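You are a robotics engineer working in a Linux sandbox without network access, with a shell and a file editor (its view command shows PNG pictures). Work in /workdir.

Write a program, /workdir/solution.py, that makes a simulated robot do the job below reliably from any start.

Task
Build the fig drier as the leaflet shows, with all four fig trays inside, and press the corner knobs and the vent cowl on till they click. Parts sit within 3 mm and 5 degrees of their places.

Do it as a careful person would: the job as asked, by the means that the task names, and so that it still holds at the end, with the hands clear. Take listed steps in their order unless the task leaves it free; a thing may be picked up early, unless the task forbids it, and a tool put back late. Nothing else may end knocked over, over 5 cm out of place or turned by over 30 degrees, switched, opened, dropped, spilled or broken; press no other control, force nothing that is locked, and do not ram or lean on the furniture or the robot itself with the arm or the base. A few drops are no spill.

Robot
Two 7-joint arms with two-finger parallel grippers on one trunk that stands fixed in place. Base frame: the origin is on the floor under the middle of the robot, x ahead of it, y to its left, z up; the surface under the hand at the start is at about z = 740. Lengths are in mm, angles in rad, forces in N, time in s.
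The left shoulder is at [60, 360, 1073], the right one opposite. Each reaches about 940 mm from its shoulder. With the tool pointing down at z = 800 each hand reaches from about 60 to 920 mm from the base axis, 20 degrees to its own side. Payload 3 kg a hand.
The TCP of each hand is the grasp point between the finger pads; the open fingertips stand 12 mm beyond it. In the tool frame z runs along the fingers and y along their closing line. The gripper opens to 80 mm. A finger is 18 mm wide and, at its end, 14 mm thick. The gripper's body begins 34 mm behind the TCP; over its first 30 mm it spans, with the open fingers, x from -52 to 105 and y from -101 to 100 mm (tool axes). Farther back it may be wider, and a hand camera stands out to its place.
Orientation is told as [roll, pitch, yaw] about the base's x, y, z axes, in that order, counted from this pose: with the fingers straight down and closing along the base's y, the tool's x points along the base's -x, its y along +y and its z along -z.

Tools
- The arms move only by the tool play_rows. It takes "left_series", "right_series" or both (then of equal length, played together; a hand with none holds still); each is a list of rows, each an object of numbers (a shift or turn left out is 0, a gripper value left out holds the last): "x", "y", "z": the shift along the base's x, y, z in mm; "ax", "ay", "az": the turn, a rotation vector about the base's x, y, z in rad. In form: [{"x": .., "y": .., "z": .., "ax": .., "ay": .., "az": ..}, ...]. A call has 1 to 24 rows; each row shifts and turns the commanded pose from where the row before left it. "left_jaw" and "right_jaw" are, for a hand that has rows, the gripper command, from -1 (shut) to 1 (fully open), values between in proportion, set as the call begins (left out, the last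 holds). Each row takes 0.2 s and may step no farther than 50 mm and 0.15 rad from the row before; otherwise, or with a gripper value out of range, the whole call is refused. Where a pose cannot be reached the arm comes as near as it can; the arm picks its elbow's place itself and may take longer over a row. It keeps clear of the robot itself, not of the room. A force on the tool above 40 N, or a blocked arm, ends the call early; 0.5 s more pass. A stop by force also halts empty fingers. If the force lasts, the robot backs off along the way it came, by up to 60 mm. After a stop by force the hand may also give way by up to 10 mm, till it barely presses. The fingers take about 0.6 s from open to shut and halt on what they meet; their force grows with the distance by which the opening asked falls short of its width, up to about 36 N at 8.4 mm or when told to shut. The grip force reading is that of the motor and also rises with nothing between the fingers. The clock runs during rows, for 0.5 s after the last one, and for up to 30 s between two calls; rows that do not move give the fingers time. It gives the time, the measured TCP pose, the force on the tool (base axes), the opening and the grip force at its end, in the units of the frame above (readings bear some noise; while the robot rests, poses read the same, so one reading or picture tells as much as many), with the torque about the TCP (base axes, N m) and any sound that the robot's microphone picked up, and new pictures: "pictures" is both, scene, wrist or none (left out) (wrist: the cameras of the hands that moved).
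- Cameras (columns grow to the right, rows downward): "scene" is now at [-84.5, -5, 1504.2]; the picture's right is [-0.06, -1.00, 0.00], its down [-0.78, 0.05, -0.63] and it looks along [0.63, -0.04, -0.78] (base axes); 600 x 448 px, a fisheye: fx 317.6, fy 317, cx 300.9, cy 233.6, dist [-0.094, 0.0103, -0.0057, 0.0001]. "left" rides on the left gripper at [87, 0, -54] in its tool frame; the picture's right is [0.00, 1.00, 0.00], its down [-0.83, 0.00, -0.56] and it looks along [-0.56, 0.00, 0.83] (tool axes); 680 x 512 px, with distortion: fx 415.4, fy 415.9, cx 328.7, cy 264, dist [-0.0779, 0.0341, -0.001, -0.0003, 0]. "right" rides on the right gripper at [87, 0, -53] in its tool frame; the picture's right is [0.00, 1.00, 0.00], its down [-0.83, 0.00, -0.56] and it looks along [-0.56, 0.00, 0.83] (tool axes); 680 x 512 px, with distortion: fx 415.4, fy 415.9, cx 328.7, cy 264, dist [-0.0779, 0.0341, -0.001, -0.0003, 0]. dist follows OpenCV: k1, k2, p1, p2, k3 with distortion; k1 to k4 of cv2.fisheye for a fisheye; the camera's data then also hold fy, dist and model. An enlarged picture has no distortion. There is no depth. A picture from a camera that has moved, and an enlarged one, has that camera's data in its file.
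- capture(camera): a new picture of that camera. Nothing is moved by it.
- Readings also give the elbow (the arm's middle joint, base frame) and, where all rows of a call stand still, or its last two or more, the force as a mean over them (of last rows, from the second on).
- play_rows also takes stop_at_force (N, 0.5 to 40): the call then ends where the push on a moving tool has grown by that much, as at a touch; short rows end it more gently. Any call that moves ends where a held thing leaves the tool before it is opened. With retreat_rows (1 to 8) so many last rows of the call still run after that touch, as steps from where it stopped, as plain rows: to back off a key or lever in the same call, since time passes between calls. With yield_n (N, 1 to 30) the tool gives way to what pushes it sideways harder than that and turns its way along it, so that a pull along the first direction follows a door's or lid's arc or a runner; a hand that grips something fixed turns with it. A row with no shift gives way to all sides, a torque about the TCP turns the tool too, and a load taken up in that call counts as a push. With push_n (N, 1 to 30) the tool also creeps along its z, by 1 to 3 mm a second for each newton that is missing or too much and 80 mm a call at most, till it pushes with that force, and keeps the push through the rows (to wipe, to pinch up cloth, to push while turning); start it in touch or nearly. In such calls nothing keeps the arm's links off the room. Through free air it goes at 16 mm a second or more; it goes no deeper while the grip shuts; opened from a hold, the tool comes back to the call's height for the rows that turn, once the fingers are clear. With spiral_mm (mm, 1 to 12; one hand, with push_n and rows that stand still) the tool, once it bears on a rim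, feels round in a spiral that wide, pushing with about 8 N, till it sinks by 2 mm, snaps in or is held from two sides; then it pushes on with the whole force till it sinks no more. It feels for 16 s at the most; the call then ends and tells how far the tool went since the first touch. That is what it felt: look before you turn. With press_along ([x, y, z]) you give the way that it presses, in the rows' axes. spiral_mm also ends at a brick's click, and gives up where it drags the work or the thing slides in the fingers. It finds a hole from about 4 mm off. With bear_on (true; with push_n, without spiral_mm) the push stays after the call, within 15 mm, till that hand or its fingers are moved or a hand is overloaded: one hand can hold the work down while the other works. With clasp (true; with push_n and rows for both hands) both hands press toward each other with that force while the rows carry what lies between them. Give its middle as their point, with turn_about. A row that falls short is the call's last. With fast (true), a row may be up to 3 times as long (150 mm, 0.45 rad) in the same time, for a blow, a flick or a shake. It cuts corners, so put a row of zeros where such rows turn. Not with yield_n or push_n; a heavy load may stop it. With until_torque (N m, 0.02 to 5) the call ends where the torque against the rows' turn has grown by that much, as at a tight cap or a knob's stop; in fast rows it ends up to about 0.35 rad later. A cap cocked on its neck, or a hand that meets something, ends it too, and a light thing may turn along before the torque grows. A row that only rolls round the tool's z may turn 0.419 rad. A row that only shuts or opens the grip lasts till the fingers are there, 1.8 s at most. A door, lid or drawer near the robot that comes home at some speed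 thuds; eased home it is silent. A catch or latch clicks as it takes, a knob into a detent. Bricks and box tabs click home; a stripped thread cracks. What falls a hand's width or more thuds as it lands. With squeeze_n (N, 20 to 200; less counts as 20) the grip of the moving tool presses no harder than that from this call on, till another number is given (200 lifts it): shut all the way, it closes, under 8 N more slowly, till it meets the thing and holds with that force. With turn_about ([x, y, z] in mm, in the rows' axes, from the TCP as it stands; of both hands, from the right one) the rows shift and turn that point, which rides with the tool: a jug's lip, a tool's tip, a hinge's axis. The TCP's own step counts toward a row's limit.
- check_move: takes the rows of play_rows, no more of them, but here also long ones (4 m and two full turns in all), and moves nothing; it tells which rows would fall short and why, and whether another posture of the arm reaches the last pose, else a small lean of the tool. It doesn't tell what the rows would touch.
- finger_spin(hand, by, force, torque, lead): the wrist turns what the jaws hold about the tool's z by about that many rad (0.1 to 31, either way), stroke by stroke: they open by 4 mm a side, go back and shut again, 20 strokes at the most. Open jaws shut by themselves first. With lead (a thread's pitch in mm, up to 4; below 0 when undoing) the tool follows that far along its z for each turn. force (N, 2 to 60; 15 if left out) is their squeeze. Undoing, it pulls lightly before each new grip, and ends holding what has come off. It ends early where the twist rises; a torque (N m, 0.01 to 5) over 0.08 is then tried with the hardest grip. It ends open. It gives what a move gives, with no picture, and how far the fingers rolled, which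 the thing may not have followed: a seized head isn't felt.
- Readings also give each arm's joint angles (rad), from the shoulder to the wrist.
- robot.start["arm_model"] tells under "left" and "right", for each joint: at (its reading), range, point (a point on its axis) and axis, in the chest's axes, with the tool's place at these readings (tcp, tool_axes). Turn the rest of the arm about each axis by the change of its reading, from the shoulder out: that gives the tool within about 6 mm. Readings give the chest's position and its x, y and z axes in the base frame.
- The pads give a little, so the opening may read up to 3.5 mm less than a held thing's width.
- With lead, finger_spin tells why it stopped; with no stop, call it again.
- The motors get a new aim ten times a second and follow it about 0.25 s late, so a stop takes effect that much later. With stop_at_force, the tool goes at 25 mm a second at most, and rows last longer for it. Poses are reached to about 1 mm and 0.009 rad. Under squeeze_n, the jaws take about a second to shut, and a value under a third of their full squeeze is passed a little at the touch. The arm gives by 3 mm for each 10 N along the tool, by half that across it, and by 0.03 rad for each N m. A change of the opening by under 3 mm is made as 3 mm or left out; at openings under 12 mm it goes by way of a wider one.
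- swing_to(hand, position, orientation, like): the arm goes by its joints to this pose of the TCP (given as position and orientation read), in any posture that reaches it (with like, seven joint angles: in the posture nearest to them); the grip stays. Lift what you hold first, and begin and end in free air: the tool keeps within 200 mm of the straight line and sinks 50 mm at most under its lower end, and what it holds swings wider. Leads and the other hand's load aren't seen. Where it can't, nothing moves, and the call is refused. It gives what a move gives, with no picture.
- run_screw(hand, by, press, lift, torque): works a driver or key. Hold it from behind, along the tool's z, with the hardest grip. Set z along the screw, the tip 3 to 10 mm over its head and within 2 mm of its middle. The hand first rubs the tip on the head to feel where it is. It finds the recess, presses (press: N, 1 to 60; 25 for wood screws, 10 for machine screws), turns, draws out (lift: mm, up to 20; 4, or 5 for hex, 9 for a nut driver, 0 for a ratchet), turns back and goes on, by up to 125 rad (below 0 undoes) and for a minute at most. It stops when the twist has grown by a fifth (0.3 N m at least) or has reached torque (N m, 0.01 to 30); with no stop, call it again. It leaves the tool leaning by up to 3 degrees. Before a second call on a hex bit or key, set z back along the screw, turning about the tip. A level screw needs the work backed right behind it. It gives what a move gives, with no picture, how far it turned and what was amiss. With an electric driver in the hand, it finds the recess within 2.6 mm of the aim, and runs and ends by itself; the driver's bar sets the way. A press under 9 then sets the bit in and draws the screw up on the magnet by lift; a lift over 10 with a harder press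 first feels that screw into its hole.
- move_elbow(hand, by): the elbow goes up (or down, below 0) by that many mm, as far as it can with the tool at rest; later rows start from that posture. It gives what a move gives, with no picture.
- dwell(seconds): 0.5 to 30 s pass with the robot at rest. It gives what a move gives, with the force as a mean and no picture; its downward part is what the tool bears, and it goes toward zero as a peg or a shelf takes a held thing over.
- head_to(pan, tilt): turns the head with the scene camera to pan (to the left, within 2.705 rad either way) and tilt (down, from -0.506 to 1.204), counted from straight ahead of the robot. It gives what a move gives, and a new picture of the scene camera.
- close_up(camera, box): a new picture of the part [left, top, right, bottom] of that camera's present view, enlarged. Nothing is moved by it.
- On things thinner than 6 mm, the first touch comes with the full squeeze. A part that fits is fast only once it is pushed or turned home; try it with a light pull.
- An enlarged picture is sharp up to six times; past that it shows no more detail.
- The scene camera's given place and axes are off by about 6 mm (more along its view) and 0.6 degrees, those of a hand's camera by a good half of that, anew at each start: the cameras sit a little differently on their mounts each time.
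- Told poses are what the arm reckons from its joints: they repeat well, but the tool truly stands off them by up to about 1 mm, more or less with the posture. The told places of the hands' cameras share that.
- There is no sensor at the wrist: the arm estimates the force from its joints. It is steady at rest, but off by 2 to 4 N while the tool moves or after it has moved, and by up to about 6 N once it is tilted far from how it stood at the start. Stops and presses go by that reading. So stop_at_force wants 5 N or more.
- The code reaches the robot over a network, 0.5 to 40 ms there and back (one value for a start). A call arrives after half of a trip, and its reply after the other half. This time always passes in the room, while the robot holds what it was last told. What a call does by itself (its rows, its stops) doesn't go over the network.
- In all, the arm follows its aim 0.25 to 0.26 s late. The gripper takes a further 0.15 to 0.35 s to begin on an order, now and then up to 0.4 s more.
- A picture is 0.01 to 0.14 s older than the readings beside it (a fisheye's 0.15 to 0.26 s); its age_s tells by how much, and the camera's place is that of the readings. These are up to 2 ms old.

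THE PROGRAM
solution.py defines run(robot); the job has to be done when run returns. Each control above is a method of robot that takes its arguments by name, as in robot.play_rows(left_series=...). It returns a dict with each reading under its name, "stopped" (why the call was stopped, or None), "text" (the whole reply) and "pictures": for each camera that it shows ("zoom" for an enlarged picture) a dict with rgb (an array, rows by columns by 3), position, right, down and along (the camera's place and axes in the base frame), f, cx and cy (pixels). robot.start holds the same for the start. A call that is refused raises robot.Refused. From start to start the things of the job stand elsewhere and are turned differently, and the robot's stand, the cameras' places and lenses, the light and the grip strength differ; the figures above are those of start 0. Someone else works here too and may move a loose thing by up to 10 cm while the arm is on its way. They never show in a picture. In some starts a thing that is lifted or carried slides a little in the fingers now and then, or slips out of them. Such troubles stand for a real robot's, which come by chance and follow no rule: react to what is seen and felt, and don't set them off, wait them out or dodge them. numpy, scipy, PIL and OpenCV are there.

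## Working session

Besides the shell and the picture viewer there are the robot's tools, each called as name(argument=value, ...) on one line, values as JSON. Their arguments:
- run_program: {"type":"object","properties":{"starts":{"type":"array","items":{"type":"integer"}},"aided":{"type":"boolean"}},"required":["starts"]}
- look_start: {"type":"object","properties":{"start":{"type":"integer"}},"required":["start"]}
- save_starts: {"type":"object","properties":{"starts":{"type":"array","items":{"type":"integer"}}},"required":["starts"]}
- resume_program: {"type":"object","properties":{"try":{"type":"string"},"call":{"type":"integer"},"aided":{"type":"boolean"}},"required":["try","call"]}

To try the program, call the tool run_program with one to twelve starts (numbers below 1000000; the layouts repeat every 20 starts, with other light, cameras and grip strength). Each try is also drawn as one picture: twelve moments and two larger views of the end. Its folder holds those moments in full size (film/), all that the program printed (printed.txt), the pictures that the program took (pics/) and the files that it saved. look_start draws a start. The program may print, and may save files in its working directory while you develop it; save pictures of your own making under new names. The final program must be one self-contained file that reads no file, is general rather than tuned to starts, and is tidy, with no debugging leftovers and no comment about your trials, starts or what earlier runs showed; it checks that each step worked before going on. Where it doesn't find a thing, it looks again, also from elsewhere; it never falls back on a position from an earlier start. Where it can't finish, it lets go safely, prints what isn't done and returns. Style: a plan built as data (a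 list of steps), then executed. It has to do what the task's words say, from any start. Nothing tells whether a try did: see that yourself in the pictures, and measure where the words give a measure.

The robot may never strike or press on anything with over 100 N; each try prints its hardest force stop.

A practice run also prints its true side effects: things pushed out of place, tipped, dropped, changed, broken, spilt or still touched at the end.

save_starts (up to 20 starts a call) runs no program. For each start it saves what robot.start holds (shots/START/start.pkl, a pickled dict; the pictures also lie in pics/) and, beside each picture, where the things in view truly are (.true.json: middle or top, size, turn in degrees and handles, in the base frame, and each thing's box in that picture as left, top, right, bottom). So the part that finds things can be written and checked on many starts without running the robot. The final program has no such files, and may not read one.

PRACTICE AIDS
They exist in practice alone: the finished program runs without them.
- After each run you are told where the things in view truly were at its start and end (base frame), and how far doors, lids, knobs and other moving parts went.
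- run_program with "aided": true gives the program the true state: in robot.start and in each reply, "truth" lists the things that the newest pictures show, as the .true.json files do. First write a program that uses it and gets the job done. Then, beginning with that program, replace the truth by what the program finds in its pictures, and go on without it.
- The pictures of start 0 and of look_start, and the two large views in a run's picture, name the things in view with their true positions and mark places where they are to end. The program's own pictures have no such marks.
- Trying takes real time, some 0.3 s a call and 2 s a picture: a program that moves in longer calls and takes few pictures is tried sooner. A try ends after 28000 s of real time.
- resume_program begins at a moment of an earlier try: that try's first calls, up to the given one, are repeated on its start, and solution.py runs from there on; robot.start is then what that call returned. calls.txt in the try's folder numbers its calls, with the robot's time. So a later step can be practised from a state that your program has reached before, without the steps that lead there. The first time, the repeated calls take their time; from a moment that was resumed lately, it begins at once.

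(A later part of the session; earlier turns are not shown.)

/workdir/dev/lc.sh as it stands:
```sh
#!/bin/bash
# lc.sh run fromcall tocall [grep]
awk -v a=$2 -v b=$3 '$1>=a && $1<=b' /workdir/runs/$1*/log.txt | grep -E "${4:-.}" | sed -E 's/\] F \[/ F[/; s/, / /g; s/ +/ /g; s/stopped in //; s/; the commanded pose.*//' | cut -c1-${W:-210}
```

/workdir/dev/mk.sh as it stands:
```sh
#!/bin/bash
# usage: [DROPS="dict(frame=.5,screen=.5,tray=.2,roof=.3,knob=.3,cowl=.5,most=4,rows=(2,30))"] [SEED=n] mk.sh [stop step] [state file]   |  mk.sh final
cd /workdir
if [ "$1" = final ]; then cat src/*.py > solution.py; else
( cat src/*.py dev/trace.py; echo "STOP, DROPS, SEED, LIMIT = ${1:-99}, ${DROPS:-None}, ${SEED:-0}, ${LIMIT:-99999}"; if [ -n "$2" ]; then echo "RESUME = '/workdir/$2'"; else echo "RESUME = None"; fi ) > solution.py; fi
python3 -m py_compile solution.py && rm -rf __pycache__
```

```bash
cd /workdir && W=230 dev/lc.sh 053 0 9999 '!!!|grip|adj|exam' | head -30
```

```text
449 grip right fly screen 65 tilt 0.06
460 adj fit_load SCREEN n1 q 0.80 0.39 [0.1 -0.3 -0.8 -0.1 -0.9 0.4] at [605.3 214.9 924.2 10.3 60.2 149.4] rel [-0.0 0.0 0.0 0.0 -0.0 -0.0] true [619.0 256.0] z882.0 yaw70.0 tilt46
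460 examine fly screen [39.0 53.0 63.5] d [-2.1 -58.6 75.6 0.6 127.9 126.1] mid [620.8 254.5 985.3] true [619.0 256.0] z882.0 yaw70.0 tilt46
460 !!! slide the front screen down: the fly screen lies otherwise in the hand than it seemed to
464 adj line_up SCREEN n1 q 0.80 0.66 0.76 0.75 [0.8 0.2 -0.2 0.1 0.0 -0.2] [2.7 1.1 0.3 0.1 -0.6 -0.3] at [652.0 109.8 942.6 0.5 -0.4 -89.9] rel [0.1 70.7 202.5 0.4 -0.5 -90.2] true [650.0 110.0] z942.0 yaw0.0 tilt1
470 adj engage SCREEN n1 q 0.69 0.69 0.71 0.74 [-0.1 0.1 -0.1 0.1 -0.1 -0.0] [-0.5 0.4 -0.4 -0.5 -0.0 -0.1] at [651.4 105.9 891.6 -0.2 -0.3 -89.7] rel [-0.1 66.5 151.5 -0.4 -0.4 -90.0] true [650.0 107.0] z891.0 yaw1.0 tilt0
478 adj stand_in SCREEN n1 q 0.78 0.77 0.76 0.64 [0.0 -0.2 -0.2 0.1 -0.0 0.0] [-0.5 -2.6 2.0 0.4 0.1 0.4] at [649.0 107.0 760.0 0.5 -0.1 -89.3] rel [-2.6 67.6 20.0 0.4 -0.2 -89.6] true [650.0 106.0] z758.0 yaw1.0 tilt0
489 adj press_on SCREEN n1 q 0.75 0.88 0.77 0.78 [-0.2 0.1 0.5 0.0 -0.1 0.0] [2.2 2.9 -2.8 -0.2 -0.9 -0.3] at [651.6 104.9 757.9 -0.4 -0.8 -89.5] rel [0.3 65.4 17.3 -0.5 -0.7 -89.9] true [650.0 106.0] z758.0 yaw1.0 tilt0
```

```bash
cd /workdir && cp -r src src_v10 && dev/mk.sh && df -h /workdir | tail -1
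```

```text
/dev/vda        252G   16G   66G  19% /
```

run_program(starts=[80,81,82,83,84,85,86,87,88,89,90,91], aided=true)

```text
start 80: the program ran to its end; ended at 128 s after 73 calls; force stops 0; side effects: drier knob is still touched; picture: runs/054_start80/film.png
truly, at the start (base frame, mm): drier base middle [759.0, -65.0, 749.0], turned 7.0 degrees; side frame middle [835.0, -236.0, 835.0], turned 90.0 degrees; side frame middle [835.0, -384.0, 835.0], turned -90.0 degrees; fly screen middle [835.0, -280.0, 815.0], turned 0.0 degrees; fly screen middle [835.0, -330.0, 815.0], turned 0.0 degrees; fig tray middle [616.0, 154.0, 749.0], turned -85.0 degrees; fig tray middle [615.0, 377.0, 749.0], turned 173.0 degrees; fig tray middle [798.0, 152.0, 749.0], turned 106.0 degrees; fig tray middle [828.0, 343.0, 749.0], turned -160.0 degrees; drier roof middle [623.0, -284.0, 752.0], turned -89.0 degrees; corner knob middle [552.0, -106.0, 750.0], turned -34.0 degrees; corner knob middle [921.0, -467.0, 750.0], turned 43.0 degrees; corner knob middle [580.0, -500.0, 750.0], turned 2.0 degrees; corner knob middle [827.0, -459.0, 750.0], turned 3.0 degrees; vent cowl middle [624.0, -561.0, 758.0], turned 54.0 degrees; leaflet middle [1049.0, 188.0, 873.0], turned -88.0 degrees
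truly, at the end (base frame, mm): drier base middle [759.0, -65.0, 749.0], turned 7.0 degrees; side frame middle [835.0, -236.0, 835.0], turned 90.0 degrees; side frame middle [835.0, -384.0, 835.0], turned -90.0 degrees; fly screen middle [835.0, -280.0, 815.0], turned 0.0 degrees; fly screen middle [835.0, -330.0, 815.0], turned 0.0 degrees; fig tray middle [616.0, 154.0, 749.0], turned -85.0 degrees; fig tray middle [615.0, 377.0, 749.0], turned 173.0 degrees; fig tray middle [798.0, 152.0, 749.0], turned 106.0 degrees; fig tray middle [828.0, 343.0, 749.0], turned -160.0 degrees; drier roof middle [623.0, -284.0, 752.0], turned -89.0 degrees; corner knob middle [652.0, -431.0, 776.0], turned -55.0 degrees; corner knob middle [580.0, -500.0, 750.0], turned 2.0 degrees; vent cowl middle [624.0, -561.0, 758.0], turned 54.0 degrees
^^^^^^^^^^^^^^^^^^^^^^^^^^^^^^^^^^^
  File "solution.py", line 2394, in adjust_
    u, tr = _adjust(sights, place, spread, reaches, start)
            ~~~~~~~^^^^^^^^^^^^^^^^^^^^^^^^^^^^^^^^^^^^^^^
  File "solution.py", line 418, in adjust
    for (view, shape, blockers), pose in zip(sights, place(unknowns))]
                                                     ~~~~~^^^^^^^^^^
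  File "solution.py", line 1401, in <lambda>
    lambda step: [arm.pose @ motion(step) @ arm.lie] * len(views), arm.load.kind.play)
                             ~~~~~~^^^^^^
  File "solution.py", line 23, in motion
    result[:3, :3] = Rotation.from_rotvec(step[3:6]).as_matrix()
                     ~~~~~~~~~~~~~~~~~~~~^^^^^^^^^^^
  File "scipy/spatial/transform/_rotation.pyx", line 1280, in scipy.spatial.transform._rotation.Rotation.from_rotvec
ValueError: Expected `rot_vec` to have shape (3,) or (N, 3), got (0,)

start 81: the program ran to its end; ended at 584 s after 413 calls; force stops 0; side effects: none; picture: runs/054_start81/film.png
truly, at the start (base frame, mm): drier base middle [789.0, -79.0, 749.0], turned 0.0 degrees; side frame middle [835.0, -236.0, 835.0], turned 90.0 degrees; side frame middle [835.0, -384.0, 835.0], turned -90.0 degrees; fly screen middle [835.0, -280.0, 815.0], turned 0.0 degrees; fly screen middle [835.0, -330.0, 815.0], turned 0.0 degrees; fig tray middle [590.0, 69.0, 749.0], turned 94.0 degrees; fig tray middle [630.0, 380.0, 749.0], turned -122.0 degrees; fig tray middle [811.0, 141.0, 749.0], turned 10.0 degrees; fig tray middle [862.0, 328.0, 749.0], turned -92.0 degrees; drier roof middle [630.0, -297.0, 752.0], turned -94.0 degrees; corner knob middle [567.0, -616.0, 750.0], turned 24.0 degrees; corner knob middle [564.0, -451.0, 750.0], turned 67.0 degrees; corner knob middle [747.0, -469.0, 750.0], turned 98.0 degrees; corner knob middle [698.0, -445.0, 750.0], turned 11.0 degrees; vent cowl middle [661.0, -514.0, 758.0], turned 132.0 degrees
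truly, at the end (base frame, mm): drier base middle [680.0, -84.0, 749.0], turned 0.0 degrees; side frame middle [602.0, -85.0, 831.0], turned 180.0 degrees; fly screen middle [680.0, -151.0, 828.0], turned 0.0 degrees; fig tray middle [680.0, -85.0, 783.0], turned 0.0 degrees; fig tray middle [679.0, -84.0, 847.0], turned -180.0 degrees; fig tray middle [679.0, -86.0, 815.0], turned 0.0 degrees; fig tray middle [680.0, -84.0, 879.0], turned -180.0 degrees; drier roof middle [680.0, -84.0, 912.0], turned 0.0 degrees; corner knob middle [567.0, -616.0, 750.0], turned 24.0 degrees; corner knob middle [564.0, -451.0, 750.0], turned 67.0 degrees; corner knob middle [698.0, -445.0, 750.0], turned 11.0 degrees; vent cowl middle [661.0, -514.0, 758.0], turned 132.0 degrees
press corner knob 1 on till it clicks: no corner knob can be reached
in hunt.guesses(3 * part.searches)):
                                         ~~~~~~~~~~~~^^^^^^^^^^^^^
  File "solution.py", line 2444, in inspect
    _S['fits'] = F = []; t = _time.time(); ok = _inspect(self, part, guesses); _S['fits'] = None
                                                ~~~~~~~~^^^^^^^^^^^^^^^^^^^^^
  File "solution.py", line 1510, in inspect
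    pose, agreement = rated(*fit(views, kind.shape, guess, LOOSELY_SEATED, blockers))
                      ~~~~~^^^^^^^^^^^^^^^^^^^^^^^^^^^^^^^^^^^^^^^^^^^^^^^^^^^^^^^^^^
  File "solution.py", line 1508, in rated
    return pose, agreement + tint_of(views, kind.colours, pose, blockers) - 0.02 * sunk - buried
                             ~~~~~~~^^^^^^^^^^^^^^^^^^^^^^^^^^^^^^^^^^^^^
  File "solution.py", line 441, in tint_of
    for tone, points in colours:
        ^^^^^^^^^^^^
TypeError: cannot unpack non-iterable float object

start 82: the program ran to its end; ended at 524 s after 367 calls; force stops 0; side effects: none; picture: runs/054_start82/film.png
truly, at the start (base frame, mm): drier base middle [748.0, -75.0, 749.0], turned 2.0 degrees; side frame middle [835.0, -236.0, 835.0], turned 90.0 degrees; side frame middle [835.0, -384.0, 835.0], turned -90.0 degrees; fly screen middle [835.0, -280.0, 815.0], turned 0.0 degrees; fly screen middle [835.0, -330.0, 815.0], turned 0.0 degrees; fig tray middle [606.0, 149.0, 749.0], turned 96.0 degrees; fig tray middle [649.0, 458.0, 749.0], turned 0.0 degrees; fig tray middle [834.0, 125.0, 749.0], turned -86.0 degrees; fig tray middle [824.0, 348.0, 749.0], turned 23.0 degrees; drier roof middle [641.0, -288.0, 752.0], turned -89.0 degrees; corner knob middle [564.0, -513.0, 750.0], turned -105.0 degrees; corner knob middle [523.0, -193.0, 750.0], turned -57.0 degrees; corner knob middle [799.0, -498.0, 750.0], turned 96.0 degrees; corner knob middle [556.0, -430.0, 750.0], turned 45.0 degrees; vent cowl middle [800.0, -574.0, 758.0], turned -63.0 degrees
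truly, at the end (base frame, mm): drier base middle [696.0, -75.0, 749.0], turned 2.0 degrees; side frame middle [618.0, -78.0, 831.0], turned -178.0 degrees; side frame middle [773.0, -72.0, 831.0], turned 2.0 degrees; fly screen middle [698.0, -142.0, 828.0], turned 2.0 degrees; fig tray middle [694.0, -75.0, 783.0], turned -178.0 degrees; fig tray middle [696.0, -75.0, 847.0], turned 2.0 degrees; fig tray middle [695.0, -75.0, 879.0], turned -178.0 degrees; fig tray middle [696.0, -75.0, 815.0], turned 2.0 degrees; drier roof middle [697.0, -76.0, 912.0], turned 2.0 degrees; corner knob middle [564.0, -513.0, 750.0], turned -105.0 degrees; corner knob middle [523.0, -193.0, 750.0], turned -57.0 degrees; corner knob middle [799.0, -498.0, 750.0], turned 96.0 degrees; corner knob middle [556.0, -430.0, 750.0], turned 45.0 degrees; vent cowl middle [800.0, -574.0, 758.0], turned -63.0 degrees
press corner knob 1 on till it clicks: no corner knob can be reached
in hunt.guesses(3 * part.searches)):
                                         ~~~~~~~~~~~~^^^^^^^^^^^^^
  File "solution.py", line 2444, in inspect
    _S['fits'] = F = []; t = _time.time(); ok = _inspect(self, part, guesses); _S['fits'] = None
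                                                ~~~~~~~~^^^^^^^^^^^^^^^^^^^^^
  File "solution.py", line 1510, in inspect
    pose, agreement = rated(*fit(views, kind.shape, guess, LOOSELY_SEATED, blockers))
                      ~~~~~^^^^^^^^^^^^^^^^^^^^^^^^^^^^^^^^^^^^^^^^^^^^^^^^^^^^^^^^^^
  File "solution.py", line 1508, in rated
    return pose, agreement + tint_of(views, kind.colours, pose, blockers) - 0.02 * sunk - buried
                             ~~~~~~~^^^^^^^^^^^^^^^^^^^^^^^^^^^^^^^^^^^^^
  File "solution.py", line 441, in tint_of
    for tone, points in colours:
        ^^^^^^^^^^^^
TypeError: cannot unpack non-iterable float object

start 83: the program ran to its end; ended at 184 s after 106 calls; force stops 0; side effects: none; picture: runs/054_start83/film.png
truly, at the start (base frame, mm): drier base middle [716.0, -26.0, 749.0], turned 179.0 degrees; side frame middle [835.0, -186.0, 835.0], turned 90.0 degrees; side frame middle [835.0, -334.0, 835.0], turned -90.0 degrees; fly screen middle [835.0, -230.0, 815.0], turned 0.0 degrees; fly screen middle [835.0, -280.0, 815.0], turned 0.0 degrees; fig tray middle [636.0, 225.0, 749.0], turned -14.0 degrees; fig tray middle [634.0, 460.0, 749.0], turned -5.0 degrees; fig tray middle [827.0, 243.0, 749.0], turned 134.0 degrees; fig tray middle [823.0, 440.0, 749.0], turned 22.0 degrees; drier roof middle [634.0, -235.0, 752.0], turned -90.0 degrees; corner knob middle [552.0, -378.0, 750.0], turned -145.0 degrees; corner knob middle [741.0, -146.0, 750.0], turned 92.0 degrees; corner knob middle [728.0, -485.0, 750.0], turned -159.0 degrees; vent cowl middle [647.0, -441.0, 758.0], turned -91.0 degrees
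truly, at the end (base frame, mm): drier base middle [716.0, -26.0, 749.0], turned 179.0 degrees; side frame middle [835.0, -186.0, 835.0], turned 90.0 degrees; side frame middle [835.0, -334.0, 835.0], turned -90.0 degrees; fly screen middle [835.0, -230.0, 815.0], turned 0.0 degrees; fly screen middle [835.0, -280.0, 815.0], turned 0.0 degrees; fig tray middle [636.0, 225.0, 749.0], turned -14.0 degrees; fig tray middle [634.0, 460.0, 749.0], turned -5.0 degrees; fig tray middle [827.0, 243.0, 749.0], turned 134.0 degrees; fig tray middle [823.0, 440.0, 749.0], turned 22.0 degrees; drier roof middle [634.0, -235.0, 752.0], turned -90.0 degrees; corner knob middle [552.0, -378.0, 750.0], turned -145.0 degrees; corner knob middle [741.0, -146.0, 750.0], turned 92.0 degrees; corner knob middle [524.0, -274.0, 750.0], turned 78.0 degrees; corner knob middle [728.0, -485.0, 750.0], turned -159.0 degrees; vent cowl middle [647.0, -441.0, 758.0], turned -91.0 degrees
in hunt.guesses(3 * part.searches)):
                                         ~~~~~~~~~~~~^^^^^^^^^^^^^
  File "solution.py", line 2444, in inspect
    _S['fits'] = F = []; t = _time.time(); ok = _inspect(self, part, guesses); _S['fits'] = None
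                                                ~~~~~~~~^^^^^^^^^^^^^^^^^^^^^
  File "solution.py", line 1510, in inspect
    pose, agreement = rated(*fit(views, kind.shape, guess, LOOSELY_SEATED, blockers))
                      ~~~~~^^^^^^^^^^^^^^^^^^^^^^^^^^^^^^^^^^^^^^^^^^^^^^^^^^^^^^^^^^
  File "solution.py", line 1508, in rated
    return pose, agreement + tint_of(views, kind.colours, pose, blockers) - 0.02 * sunk - buried
                             ~~~~~~~^^^^^^^^^^^^^^^^^^^^^^^^^^^^^^^^^^^^^
  File "solution.py", line 441, in tint_of
    for tone, points in colours:
        ^^^^^^^^^^^^
TypeError: cannot unpack non-iterable float object

start 84: the program ran to its end; ended at 127 s after 69 calls; force stops 0; side effects: drier knob is still touched; picture: runs/054_start84/film.png
truly, at the start (base frame, mm): drier base middle [813.0, -26.0, 749.0], turned -87.0 degrees; side frame middle [835.0, -236.0, 835.0], turned 90.0 degrees; side frame middle [835.0, -384.0, 835.0], turned -90.0 degrees; fly screen middle [835.0, -280.0, 815.0], turned 0.0 degrees; fly screen middle [835.0, -330.0, 815.0], turned 0.0 degrees; fig tray middle [656.0, 210.0, 749.0], turned 3.0 degrees; fig tray middle [614.0, 392.0, 749.0], turned 163.0 degrees; fig tray middle [836.0, 195.0, 749.0], turned 25.0 degrees; fig tray middle [829.0, 401.0, 749.0], turned 58.0 degrees; drier roof middle [616.0, -285.0, 752.0], turned -89.0 degrees; corner knob middle [887.0, -523.0, 750.0], turned -66.0 degrees; corner knob middle [673.0, -149.0, 750.0], turned 38.0 degrees; corner knob middle [746.0, -478.0, 750.0], turned -140.0 degrees; corner knob middle [731.0, -583.0, 750.0], turned 13.0 degrees; vent cowl middle [601.0, -443.0, 758.0], turned 9.0 degrees; leaflet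 middle [1079.0, 246.0, 873.0], turned -91.0 degrees
truly, at the end (base frame, mm): drier base middle [813.0, -26.0, 749.0], turned -87.0 degrees; side frame middle [835.0, -236.0, 835.0], turned 90.0 degrees; side frame middle [835.0, -384.0, 835.0], turned -90.0 degrees; fly screen middle [835.0, -280.0, 815.0], turned 0.0 degrees; fly screen middle [835.0, -330.0, 815.0], turned 0.0 degrees; fig tray middle [656.0, 210.0, 749.0], turned 3.0 degrees; fig tray middle [614.0, 392.0, 749.0], turned 163.0 degrees; fig tray middle [836.0, 195.0, 749.0], turned 25.0 degrees; fig tray middle [829.0, 401.0, 749.0], turned 58.0 degrees; drier roof middle [616.0, -285.0, 752.0], turned -89.0 degrees; corner knob middle [681.0, -444.0, 775.0], turned -48.0 degrees; corner knob middle [746.0, -478.0, 750.0], turned -140.0 degrees; corner knob middle [731.0, -583.0, 750.0], turned 13.0 degrees; vent cowl middle [601.0, -443.0, 758.0], turned 9.0 degrees
^^^^^^^^^^^^^^^^^^^^^^^^^^^^^^^^^^^
  File "solution.py", line 2394, in adjust_
    u, tr = _adjust(sights, place, spread, reaches, start)
            ~~~~~~~^^^^^^^^^^^^^^^^^^^^^^^^^^^^^^^^^^^^^^^
  File "solution.py", line 418, in adjust
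    for (view, shape, blockers), pose in zip(sights, place(unknowns))]
                                                     ~~~~~^^^^^^^^^^
  File "solution.py", line 1401, in <lambda>
    lambda step: [arm.pose @ motion(step) @ arm.lie] * len(views), arm.load.kind.play)
                             ~~~~~~^^^^^^
  File "solution.py", line 23, in motion
    result[:3, :3] = Rotation.from_rotvec(step[3:6]).as_matrix()
                     ~~~~~~~~~~~~~~~~~~~~^^^^^^^^^^^
  File "scipy/spatial/transform/_rotation.pyx", line 1280, in scipy.spatial.transform._rotation.Rotation.from_rotvec
ValueError: Expected `rot_vec` to have shape (3,) or (N, 3), got (0,)

start 85: the program ran to its end; ended at 147 s after 73 calls; force stops 0; side effects: drier knob is still touched; picture: runs/054_start85/film.png
truly, at the start (base frame, mm): drier base middle [709.0, 5.0, 749.0], turned -95.0 degrees; side frame middle [835.0, -186.0, 835.0], turned 90.0 degrees; side frame middle [835.0, -334.0, 835.0], turned -90.0 degrees; fly screen middle [835.0, -230.0, 815.0], turned 0.0 degrees; fly screen middle [835.0, -280.0, 815.0], turned 0.0 degrees; fig tray middle [643.0, 236.0, 749.0], turned -83.0 degrees; fig tray middle [632.0, 434.0, 749.0], turned 146.0 degrees; fig tray middle [818.0, 231.0, 749.0], turned -103.0 degrees; fig tray middle [834.0, 445.0, 749.0], turned 106.0 degrees; drier roof middle [618.0, -231.0, 752.0], turned -91.0 degrees; corner knob middle [567.0, 34.0, 750.0], turned 42.0 degrees; corner knob middle [605.0, -439.0, 750.0], turned -177.0 degrees; corner knob middle [747.0, -421.0, 750.0], turned 39.0 degrees; corner knob middle [804.0, -476.0, 750.0], turned 35.0 degrees; vent cowl middle [659.0, -384.0, 758.0], turned 81.0 degrees
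truly, at the end (base frame, mm): drier base middle [709.0, 5.0, 749.0], turned -95.0 degrees; side frame middle [835.0, -186.0, 835.0], turned 90.0 degrees; side frame middle [835.0, -334.0, 835.0], turned -90.0 degrees; fly screen middle [835.0, -230.0, 815.0], turned 0.0 degrees; fly screen middle [835.0, -280.0, 815.0], turned 0.0 degrees; fig tray middle [643.0, 236.0, 749.0], turned -83.0 degrees; fig tray middle [632.0, 434.0, 749.0], turned 146.0 degrees; fig tray middle [818.0, 231.0, 749.0], turned -103.0 degrees; fig tray middle [834.0, 445.0, 749.0], turned 106.0 degrees; drier roof middle [618.0, -231.0, 752.0], turned -91.0 degrees; corner knob middle [534.0, 205.0, 776.0], turned 55.0 degrees; vent cowl middle [659.0, -384.0, 758.0], turned 81.0 degrees
^^^^^^^^^^^^^^^^^^^^^^^^^^^^^^^^^^^
  File "solution.py", line 2394, in adjust_
    u, tr = _adjust(sights, place, spread, reaches, start)
            ~~~~~~~^^^^^^^^^^^^^^^^^^^^^^^^^^^^^^^^^^^^^^^
  File "solution.py", line 418, in adjust
    for (view, shape, blockers), pose in zip(sights, place(unknowns))]
                                                     ~~~~~^^^^^^^^^^
  File "solution.py", line 1401, in <lambda>
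    lambda step: [arm.pose @ motion(step) @ arm.lie] * len(views), arm.load.kind.play)
                             ~~~~~~^^^^^^
  File "solution.py", line 23, in motion
    result[:3, :3] = Rotation.from_rotvec(step[3:6]).as_matrix()
                     ~~~~~~~~~~~~~~~~~~~~^^^^^^^^^^^
  File "scipy/spatial/transform/_rotation.pyx", line 1280, in scipy.spatial.transform._rotation.Rotation.from_rotvec
ValueError: Expected `rot_vec` to have shape (3,) or (N, 3), got (0,)

start 86: the program ran to its end; ended at 631 s after 412 calls; force stops 0; side effects: none; picture: runs/054_start86/film.png
truly, at the start (base frame, mm): drier base middle [651.0, 92.0, 749.0], turned -89.0 degrees; side frame middle [835.0, -86.0, 835.0], turned 90.0 degrees; side frame middle [835.0, -234.0, 835.0], turned -90.0 degrees; fly screen middle [835.0, -130.0, 815.0], turned 0.0 degrees; fly screen middle [835.0, -180.0, 815.0], turned 0.0 degrees; fig tray middle [649.0, 317.0, 749.0], turned 6.0 degrees; fig tray middle [609.0, 487.0, 749.0], turned 23.0 degrees; fig tray middle [842.0, 302.0, 749.0], turned -176.0 degrees; fig tray middle [835.0, 526.0, 749.0], turned 67.0 degrees; drier roof middle [634.0, -135.0, 752.0], turned -90.0 degrees; corner knob middle [698.0, -496.0, 750.0], turned 59.0 degrees; corner knob middle [614.0, -334.0, 750.0], turned 144.0 degrees; corner knob middle [540.0, -302.0, 750.0], turned 66.0 degrees; corner knob middle [619.0, -287.0, 750.0], turned 139.0 degrees; vent cowl middle [859.0, -329.0, 758.0], turned 156.0 degrees
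truly, at the end (base frame, mm): drier base middle [606.0, 91.0, 749.0], turned -91.0 degrees; side frame middle [606.0, 169.0, 831.0], turned 89.0 degrees; side frame middle [605.0, 14.0, 831.0], turned -91.0 degrees; fly screen middle [539.0, 93.0, 828.0], turned 90.0 degrees; fly screen middle [673.0, 91.0, 828.0], turned 89.0 degrees; fig tray middle [606.0, 93.0, 815.0], turned 90.0 degrees; fig tray middle [606.0, 93.0, 783.0], turned -91.0 degrees; fig tray middle [606.0, 92.0, 879.0], turned -90.0 degrees; fig tray middle [606.0, 92.0, 847.0], turned 89.0 degrees; drier roof middle [606.0, 92.0, 912.0], turned -91.0 degrees; corner knob middle [614.0, -334.0, 750.0], turned 144.0 degrees; corner knob middle [540.0, -302.0, 750.0], turned 66.0 degrees; corner knob middle [619.0, -287.0, 750.0], turned 139.0 degrees; vent cowl middle [859.0, -329.0, 758.0], turned 156.0 degrees
slide fig tray 3 in: the fig tray is not where it was
press corner knob 1 on till it clicks: no corner knob can be reached
in hunt.guesses(3 * part.searches)):
                                         ~~~~~~~~~~~~^^^^^^^^^^^^^
  File "solution.py", line 2444, in inspect
    _S['fits'] = F = []; t = _time.time(); ok = _inspect(self, part, guesses); _S['fits'] = None
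                                                ~~~~~~~~^^^^^^^^^^^^^^^^^^^^^
  File "solution.py", line 1510, in inspect
    pose, agreement = rated(*fit(views, kind.shape, guess, LOOSELY_SEATED, blockers))
                      ~~~~~^^^^^^^^^^^^^^^^^^^^^^^^^^^^^^^^^^^^^^^^^^^^^^^^^^^^^^^^^^
  File "solution.py", line 1508, in rated
    return pose, agreement + tint_of(views, kind.colours, pose, blockers) - 0.02 * sunk - buried
                             ~~~~~~~^^^^^^^^^^^^^^^^^^^^^^^^^^^^^^^^^^^^^
  File "solution.py", line 441, in tint_of
    for tone, points in colours:
        ^^^^^^^^^^^^
TypeError: cannot unpack non-iterable float object

start 87: the program ran to its end; ended at 565 s after 395 calls; force stops 0; side effects: none; picture: runs/054_start87/film.png
truly, at the start (base frame, mm): drier base middle [786.0, 49.0, 749.0], turned 172.0 degrees; side frame middle [835.0, -136.0, 835.0], turned 90.0 degrees; side frame middle [835.0, -284.0, 835.0], turned -90.0 degrees; fly screen middle [835.0, -180.0, 815.0], turned 0.0 degrees; fly screen middle [835.0, -230.0, 815.0], turned 0.0 degrees; fig tray middle [615.0, 251.0, 749.0], turned -99.0 degrees; fig tray middle [638.0, 439.0, 749.0], turned -3.0 degrees; fig tray middle [814.0, 263.0, 749.0], turned -118.0 degrees; fig tray middle [810.0, 507.0, 749.0], turned -88.0 degrees; drier roof middle [632.0, -196.0, 752.0], turned -82.0 degrees; corner knob middle [723.0, -344.0, 750.0], turned 140.0 degrees; corner knob middle [581.0, -344.0, 750.0], turned 85.0 degrees; corner knob middle [827.0, -350.0, 750.0], turned 79.0 degrees; corner knob middle [628.0, -368.0, 750.0], turned -177.0 degrees; vent cowl middle [674.0, -454.0, 758.0], turned 56.0 degrees
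truly, at the end (base frame, mm): drier base middle [670.0, 38.0, 749.0], turned 173.0 degrees; side frame middle [593.0, 47.0, 831.0], turned 173.0 degrees; fly screen middle [677.0, 105.0, 828.0], turned -7.0 degrees; fly screen middle [661.0, -28.0, 828.0], turned -7.0 degrees; fig tray middle [669.0, 39.0, 847.0], turned -7.0 degrees; fig tray middle [671.0, 38.0, 783.0], turned -7.0 degrees; fig tray middle [670.0, 38.0, 815.0], turned 173.0 degrees; fig tray middle [670.0, 39.0, 879.0], turned 173.0 degrees; drier roof middle [669.0, 39.0, 912.0], turned -7.0 degrees; corner knob middle [723.0, -344.0, 750.0], turned 140.0 degrees; corner knob middle [581.0, -344.0, 750.0], turned 85.0 degrees; corner knob middle [827.0, -350.0, 750.0], turned 79.0 degrees; corner knob middle [628.0, -368.0, 750.0], turned -177.0 degrees; vent cowl middle [674.0, -454.0, 758.0], turned 56.0 degrees
press corner knob 1 on till it clicks: no corner knob can be reached
in hunt.guesses(3 * part.searches)):
                                         ~~~~~~~~~~~~^^^^^^^^^^^^^
  File "solution.py", line 2444, in inspect
    _S['fits'] = F = []; t = _time.time(); ok = _inspect(self, part, guesses); _S['fits'] = None
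                                                ~~~~~~~~^^^^^^^^^^^^^^^^^^^^^
  File "solution.py", line 1510, in inspect
    pose, agreement = rated(*fit(views, kind.shape, guess, LOOSELY_SEATED, blockers))
                      ~~~~~^^^^^^^^^^^^^^^^^^^^^^^^^^^^^^^^^^^^^^^^^^^^^^^^^^^^^^^^^^
  File "solution.py", line 1508, in rated
    return pose, agreement + tint_of(views, kind.colours, pose, blockers) - 0.02 * sunk - buried
                             ~~~~~~~^^^^^^^^^^^^^^^^^^^^^^^^^^^^^^^^^^^^^
  File "solution.py", line 441, in tint_of
    for tone, points in colours:
        ^^^^^^^^^^^^
TypeError: cannot unpack non-iterable float object

start 88: the program ran to its end; ended at 568 s after 381 calls; force stops 0; side effects: none; picture: runs/054_start88/film.png
truly, at the start (base frame, mm): drier base middle [802.0, -10.0, 749.0], turned -91.0 degrees; side frame middle [835.0, -186.0, 835.0], turned 90.0 degrees; side frame middle [835.0, -334.0, 835.0], turned -90.0 degrees; fly screen middle [835.0, -230.0, 815.0], turned 0.0 degrees; fly screen middle [835.0, -280.0, 815.0], turned 0.0 degrees; fig tray middle [660.0, 209.0, 749.0], turned 170.0 degrees; fig tray middle [614.0, 375.0, 749.0], turned -177.0 degrees; fig tray middle [877.0, 202.0, 749.0], turned 91.0 degrees; fig tray middle [808.0, 387.0, 749.0], turned -99.0 degrees; drier roof middle [649.0, -253.0, 752.0], turned -88.0 degrees; corner knob middle [715.0, -576.0, 750.0], turned -77.0 degrees; corner knob middle [524.0, -379.0, 750.0], turned -53.0 degrees; corner knob middle [564.0, -429.0, 750.0], turned 75.0 degrees; corner knob middle [831.0, -438.0, 750.0], turned 118.0 degrees; vent cowl middle [669.0, -413.0, 758.0], turned 162.0 degrees
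truly, at the end (base frame, mm): drier base middle [663.0, -18.0, 749.0], turned -93.0 degrees; side frame middle [667.0, 60.0, 831.0], turned 87.0 degrees; side frame middle [659.0, -96.0, 831.0], turned -93.0 degrees; fly screen middle [596.0, -13.0, 828.0], turned 87.0 degrees; fly screen middle [730.0, -21.0, 828.0], turned 87.0 degrees; fig tray middle [663.0, -19.0, 879.0], turned -93.0 degrees; fig tray middle [664.0, -17.0, 783.0], turned 87.0 degrees; fig tray middle [663.0, -18.0, 815.0], turned 87.0 degrees; fig tray middle [664.0, -19.0, 847.0], turned -93.0 degrees; drier roof middle [664.0, -18.0, 912.0], turned -93.0 degrees; corner knob middle [715.0, -576.0, 750.0], turned -77.0 degrees; corner knob middle [524.0, -379.0, 750.0], turned -53.0 degrees; corner knob middle [564.0, -429.0, 750.0], turned 75.0 degrees; corner knob middle [831.0, -438.0, 750.0], turned 118.0 degrees; vent cowl middle [669.0, -413.0, 758.0], turned 162.0 degrees
press corner knob 1 on till it clicks: no corner knob can be reached
in hunt.guesses(3 * part.searches)):
                                         ~~~~~~~~~~~~^^^^^^^^^^^^^
  File "solution.py", line 2444, in inspect
    _S['fits'] = F = []; t = _time.time(); ok = _inspect(self, part, guesses); _S['fits'] = None
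                                                ~~~~~~~~^^^^^^^^^^^^^^^^^^^^^
  File "solution.py", line 1510, in inspect
    pose, agreement = rated(*fit(views, kind.shape, guess, LOOSELY_SEATED, blockers))
                      ~~~~~^^^^^^^^^^^^^^^^^^^^^^^^^^^^^^^^^^^^^^^^^^^^^^^^^^^^^^^^^^
  File "solution.py", line 1508, in rated
    return pose, agreement + tint_of(views, kind.colours, pose, blockers) - 0.02 * sunk - buried
                             ~~~~~~~^^^^^^^^^^^^^^^^^^^^^^^^^^^^^^^^^^^^^
  File "solution.py", line 441, in tint_of
    for tone, points in colours:
        ^^^^^^^^^^^^
TypeError: cannot unpack non-iterable float object

start 89: the program ran to its end; ended at 722 s after 484 calls; force stops 0; side effects: none; picture: runs/054_start89/film.png
truly, at the start (base frame, mm): drier base middle [865.0, -41.0, 749.0], turned -1.0 degrees; side frame middle [835.0, -186.0, 835.0], turned 90.0 degrees; side frame middle [835.0, -334.0, 835.0], turned -90.0 degrees; fly screen middle [835.0, -230.0, 815.0], turned 0.0 degrees; fly screen middle [835.0, -280.0, 815.0], turned 0.0 degrees; fig tray middle [586.0, 148.0, 749.0], turned 83.0 degrees; fig tray middle [623.0, 350.0, 749.0], turned -122.0 degrees; fig tray middle [827.0, 189.0, 749.0], turned -112.0 degrees; fig tray middle [836.0, 372.0, 749.0], turned -83.0 degrees; drier roof middle [648.0, -199.0, 752.0], turned -91.0 degrees; corner knob middle [708.0, -422.0, 750.0], turned 74.0 degrees; corner knob middle [629.0, -331.0, 750.0], turned -73.0 degrees; corner knob middle [688.0, -534.0, 750.0], turned -91.0 degrees; corner knob middle [667.0, -376.0, 750.0], turned -45.0 degrees; vent cowl middle [891.0, -473.0, 758.0], turned 64.0 degrees
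truly, at the end (base frame, mm): drier base middle [631.0, 14.0, 749.0], turned 0.0 degrees; side frame middle [553.0, 14.0, 831.0], turned 180.0 degrees; side frame middle [708.0, 14.0, 831.0], turned 0.0 degrees; fly screen middle [631.0, 81.0, 828.0], turned 0.0 degrees; fly screen middle [630.0, -53.0, 828.0], turned 0.0 degrees; fig tray middle [632.0, 13.0, 815.0], turned -180.0 degrees; fig tray middle [631.0, 14.0, 783.0], turned -180.0 degrees; fig tray middle [630.0, 15.0, 879.0], turned -180.0 degrees; fig tray middle [632.0, 14.0, 847.0], turned -179.0 degrees; drier roof middle [630.0, 14.0, 912.0], turned 0.0 degrees; corner knob middle [708.0, -422.0, 750.0], turned 74.0 degrees; corner knob middle [629.0, -331.0, 750.0], turned -73.0 degrees; corner knob middle [688.0, -534.0, 750.0], turned -91.0 degrees; corner knob middle [667.0, -376.0, 750.0], turned -45.0 degrees; vent cowl middle [891.0, -473.0, 758.0], turned 64.0 degrees
slide fig tray 1 in: the fig tray is not where it was
press corner knob 1 on till it clicks: no corner knob can be reached
in hunt.guesses(3 * part.searches)):
                                         ~~~~~~~~~~~~^^^^^^^^^^^^^
  File "solution.py", line 2444, in inspect
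    _S['fits'] = F = []; t = _time.time(); ok = _inspect(self, part, guesses); _S['fits'] = None
                                                ~~~~~~~~^^^^^^^^^^^^^^^^^^^^^
  File "solution.py", line 1510, in inspect
    pose, agreement = rated(*fit(views, kind.shape, guess, LOOSELY_SEATED, blockers))
                      ~~~~~^^^^^^^^^^^^^^^^^^^^^^^^^^^^^^^^^^^^^^^^^^^^^^^^^^^^^^^^^^
  File "solution.py", line 1508, in rated
    return pose, agreement + tint_of(views, kind.colours, pose, blockers) - 0.02 * sunk - buried
                             ~~~~~~~^^^^^^^^^^^^^^^^^^^^^^^^^^^^^^^^^^^^^
  File "solution.py", line 441, in tint_of
    for tone, points in colours:
        ^^^^^^^^^^^^
TypeError: cannot unpack non-iterable float object

start 90: the program did not end by itself; ended at 76 s after 42 calls; force stops 0; side effects: none; picture: runs/054_start90/film.png
truly, at the start (base frame, mm): drier base middle [791.0, 110.0, 749.0], turned -4.0 degrees; side frame middle [835.0, -86.0, 835.0], turned 90.0 degrees; side frame middle [835.0, -234.0, 835.0], turned -90.0 degrees; fly screen middle [835.0, -130.0, 815.0], turned 0.0 degrees; fly screen middle [835.0, -180.0, 815.0], turned 0.0 degrees; fig tray middle [628.0, 323.0, 749.0], turned -26.0 degrees; fig tray middle [611.0, 510.0, 749.0], turned 104.0 degrees; fig tray middle [844.0, 341.0, 749.0], turned -87.0 degrees; fig tray middle [824.0, 537.0, 749.0], turned -57.0 degrees; drier roof middle [634.0, -170.0, 752.0], turned -87.0 degrees; corner knob middle [637.0, -347.0, 750.0], turned -68.0 degrees; corner knob middle [671.0, -401.0, 750.0], turned -142.0 degrees; vent cowl middle [828.0, -399.0, 758.0], turned -22.0 degrees
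truly, at the end (base frame, mm): drier base middle [791.0, 110.0, 749.0], turned -4.0 degrees; side frame middle [835.0, -86.0, 835.0], turned 90.0 degrees; side frame middle [835.0, -234.0, 835.0], turned -90.0 degrees; fly screen middle [835.0, -130.0, 815.0], turned 0.0 degrees; fly screen middle [835.0, -180.0, 815.0], turned 0.0 degrees; fig tray middle [628.0, 323.0, 749.0], turned -26.0 degrees; fig tray middle [611.0, 510.0, 749.0], turned 104.0 degrees; fig tray middle [844.0, 341.0, 749.0], turned -87.0 degrees; fig tray middle [824.0, 537.0, 749.0], turned -57.0 degrees; drier roof middle [634.0, -170.0, 752.0], turned -87.0 degrees; corner knob middle [637.0, -347.0, 750.0], turned -68.0 degrees; corner knob middle [828.0, -332.0, 750.0], turned 22.0 degrees; corner knob middle [781.0, -335.0, 750.0], turned -162.0 degrees; corner knob middle [671.0, -401.0, 750.0], turned -142.0 degrees; vent cowl middle [828.0, -399.0, 758.0], turned -22.0 degrees

start 91: the program ran to its end; ended at 132 s after 70 calls; force stops 0; side effects: drier knob is still touched; picture: runs/054_start91/film.png
truly, at the start (base frame, mm): drier base middle [779.0, 99.0, 749.0], turned -87.0 degrees; side frame middle [835.0, -86.0, 835.0], turned 90.0 degrees; side frame middle [835.0, -234.0, 835.0], turned -90.0 degrees; fly screen middle [835.0, -130.0, 815.0], turned 0.0 degrees; fly screen middle [835.0, -180.0, 815.0], turned 0.0 degrees; fig tray middle [625.0, 357.0, 749.0], turned -124.0 degrees; fig tray middle [626.0, 550.0, 749.0], turned -26.0 degrees; fig tray middle [853.0, 328.0, 749.0], turned 137.0 degrees; fig tray middle [854.0, 595.0, 749.0], turned 119.0 degrees; drier roof middle [650.0, -148.0, 752.0], turned -88.0 degrees;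 corner knob middle [927.0, -348.0, 750.0], turned 116.0 degrees; corner knob middle [762.0, -334.0, 750.0], turned -147.0 degrees; corner knob middle [626.0, -442.0, 750.0], turned -136.0 degrees; corner knob middle [625.0, -369.0, 750.0], turned -58.0 degrees; vent cowl middle [564.0, -327.0, 758.0], turned -55.0 degrees
truly, at the end (base frame, mm): drier base middle [779.0, 99.0, 749.0], turned -87.0 degrees; side frame middle [835.0, -86.0, 835.0], turned 90.0 degrees; side frame middle [835.0, -234.0, 835.0], turned -90.0 degrees; fly screen middle [835.0, -130.0, 815.0], turned 0.0 degrees; fly screen middle [835.0, -180.0, 815.0], turned 0.0 degrees; fig tray middle [625.0, 357.0, 749.0], turned -124.0 degrees; fig tray middle [626.0, 550.0, 749.0], turned -26.0 degrees; fig tray middle [853.0, 328.0, 749.0], turned 137.0 degrees; fig tray middle [854.0, 595.0, 749.0], turned 119.0 degrees; drier roof middle [650.0, -148.0, 752.0], turned -88.0 degrees; corner knob middle [907.0, -355.0, 776.0], turned 115.0 degrees; vent cowl middle [564.0, -327.0, 758.0], turned -55.0 degrees
^^^^^^^^^^^^^^^^^^^^^^^^^^^^^^^^^^^
  File "solution.py", line 2394, in adjust_
    u, tr = _adjust(sights, place, spread, reaches, start)
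            ~~~~~~~^^^^^^^^^^^^^^^^^^^^^^^^^^^^^^^^^^^^^^^
  File "solution.py", line 418, in adjust
    for (view, shape, blockers), pose in zip(sights, place(unknowns))]
                                                     ~~~~~^^^^^^^^^^
  File "solution.py", line 1401, in <lambda>
    lambda step: [arm.pose @ motion(step) @ arm.lie] * len(views), arm.load.kind.play)
                             ~~~~~~^^^^^^
  File "solution.py", line 23, in motion
    result[:3, :3] = Rotation.from_rotvec(step[3:6]).as_matrix()
                     ~~~~~~~~~~~~~~~~~~~~^^^^^^^^^^^
  File "scipy/spatial/transform/_rotation.pyx", line 1280, in scipy.spatial.transform._rotation.Rotation.from_rotvec
ValueError: Expected `rot_vec` to have shape (3,) or (N, 3), got (0,)
```

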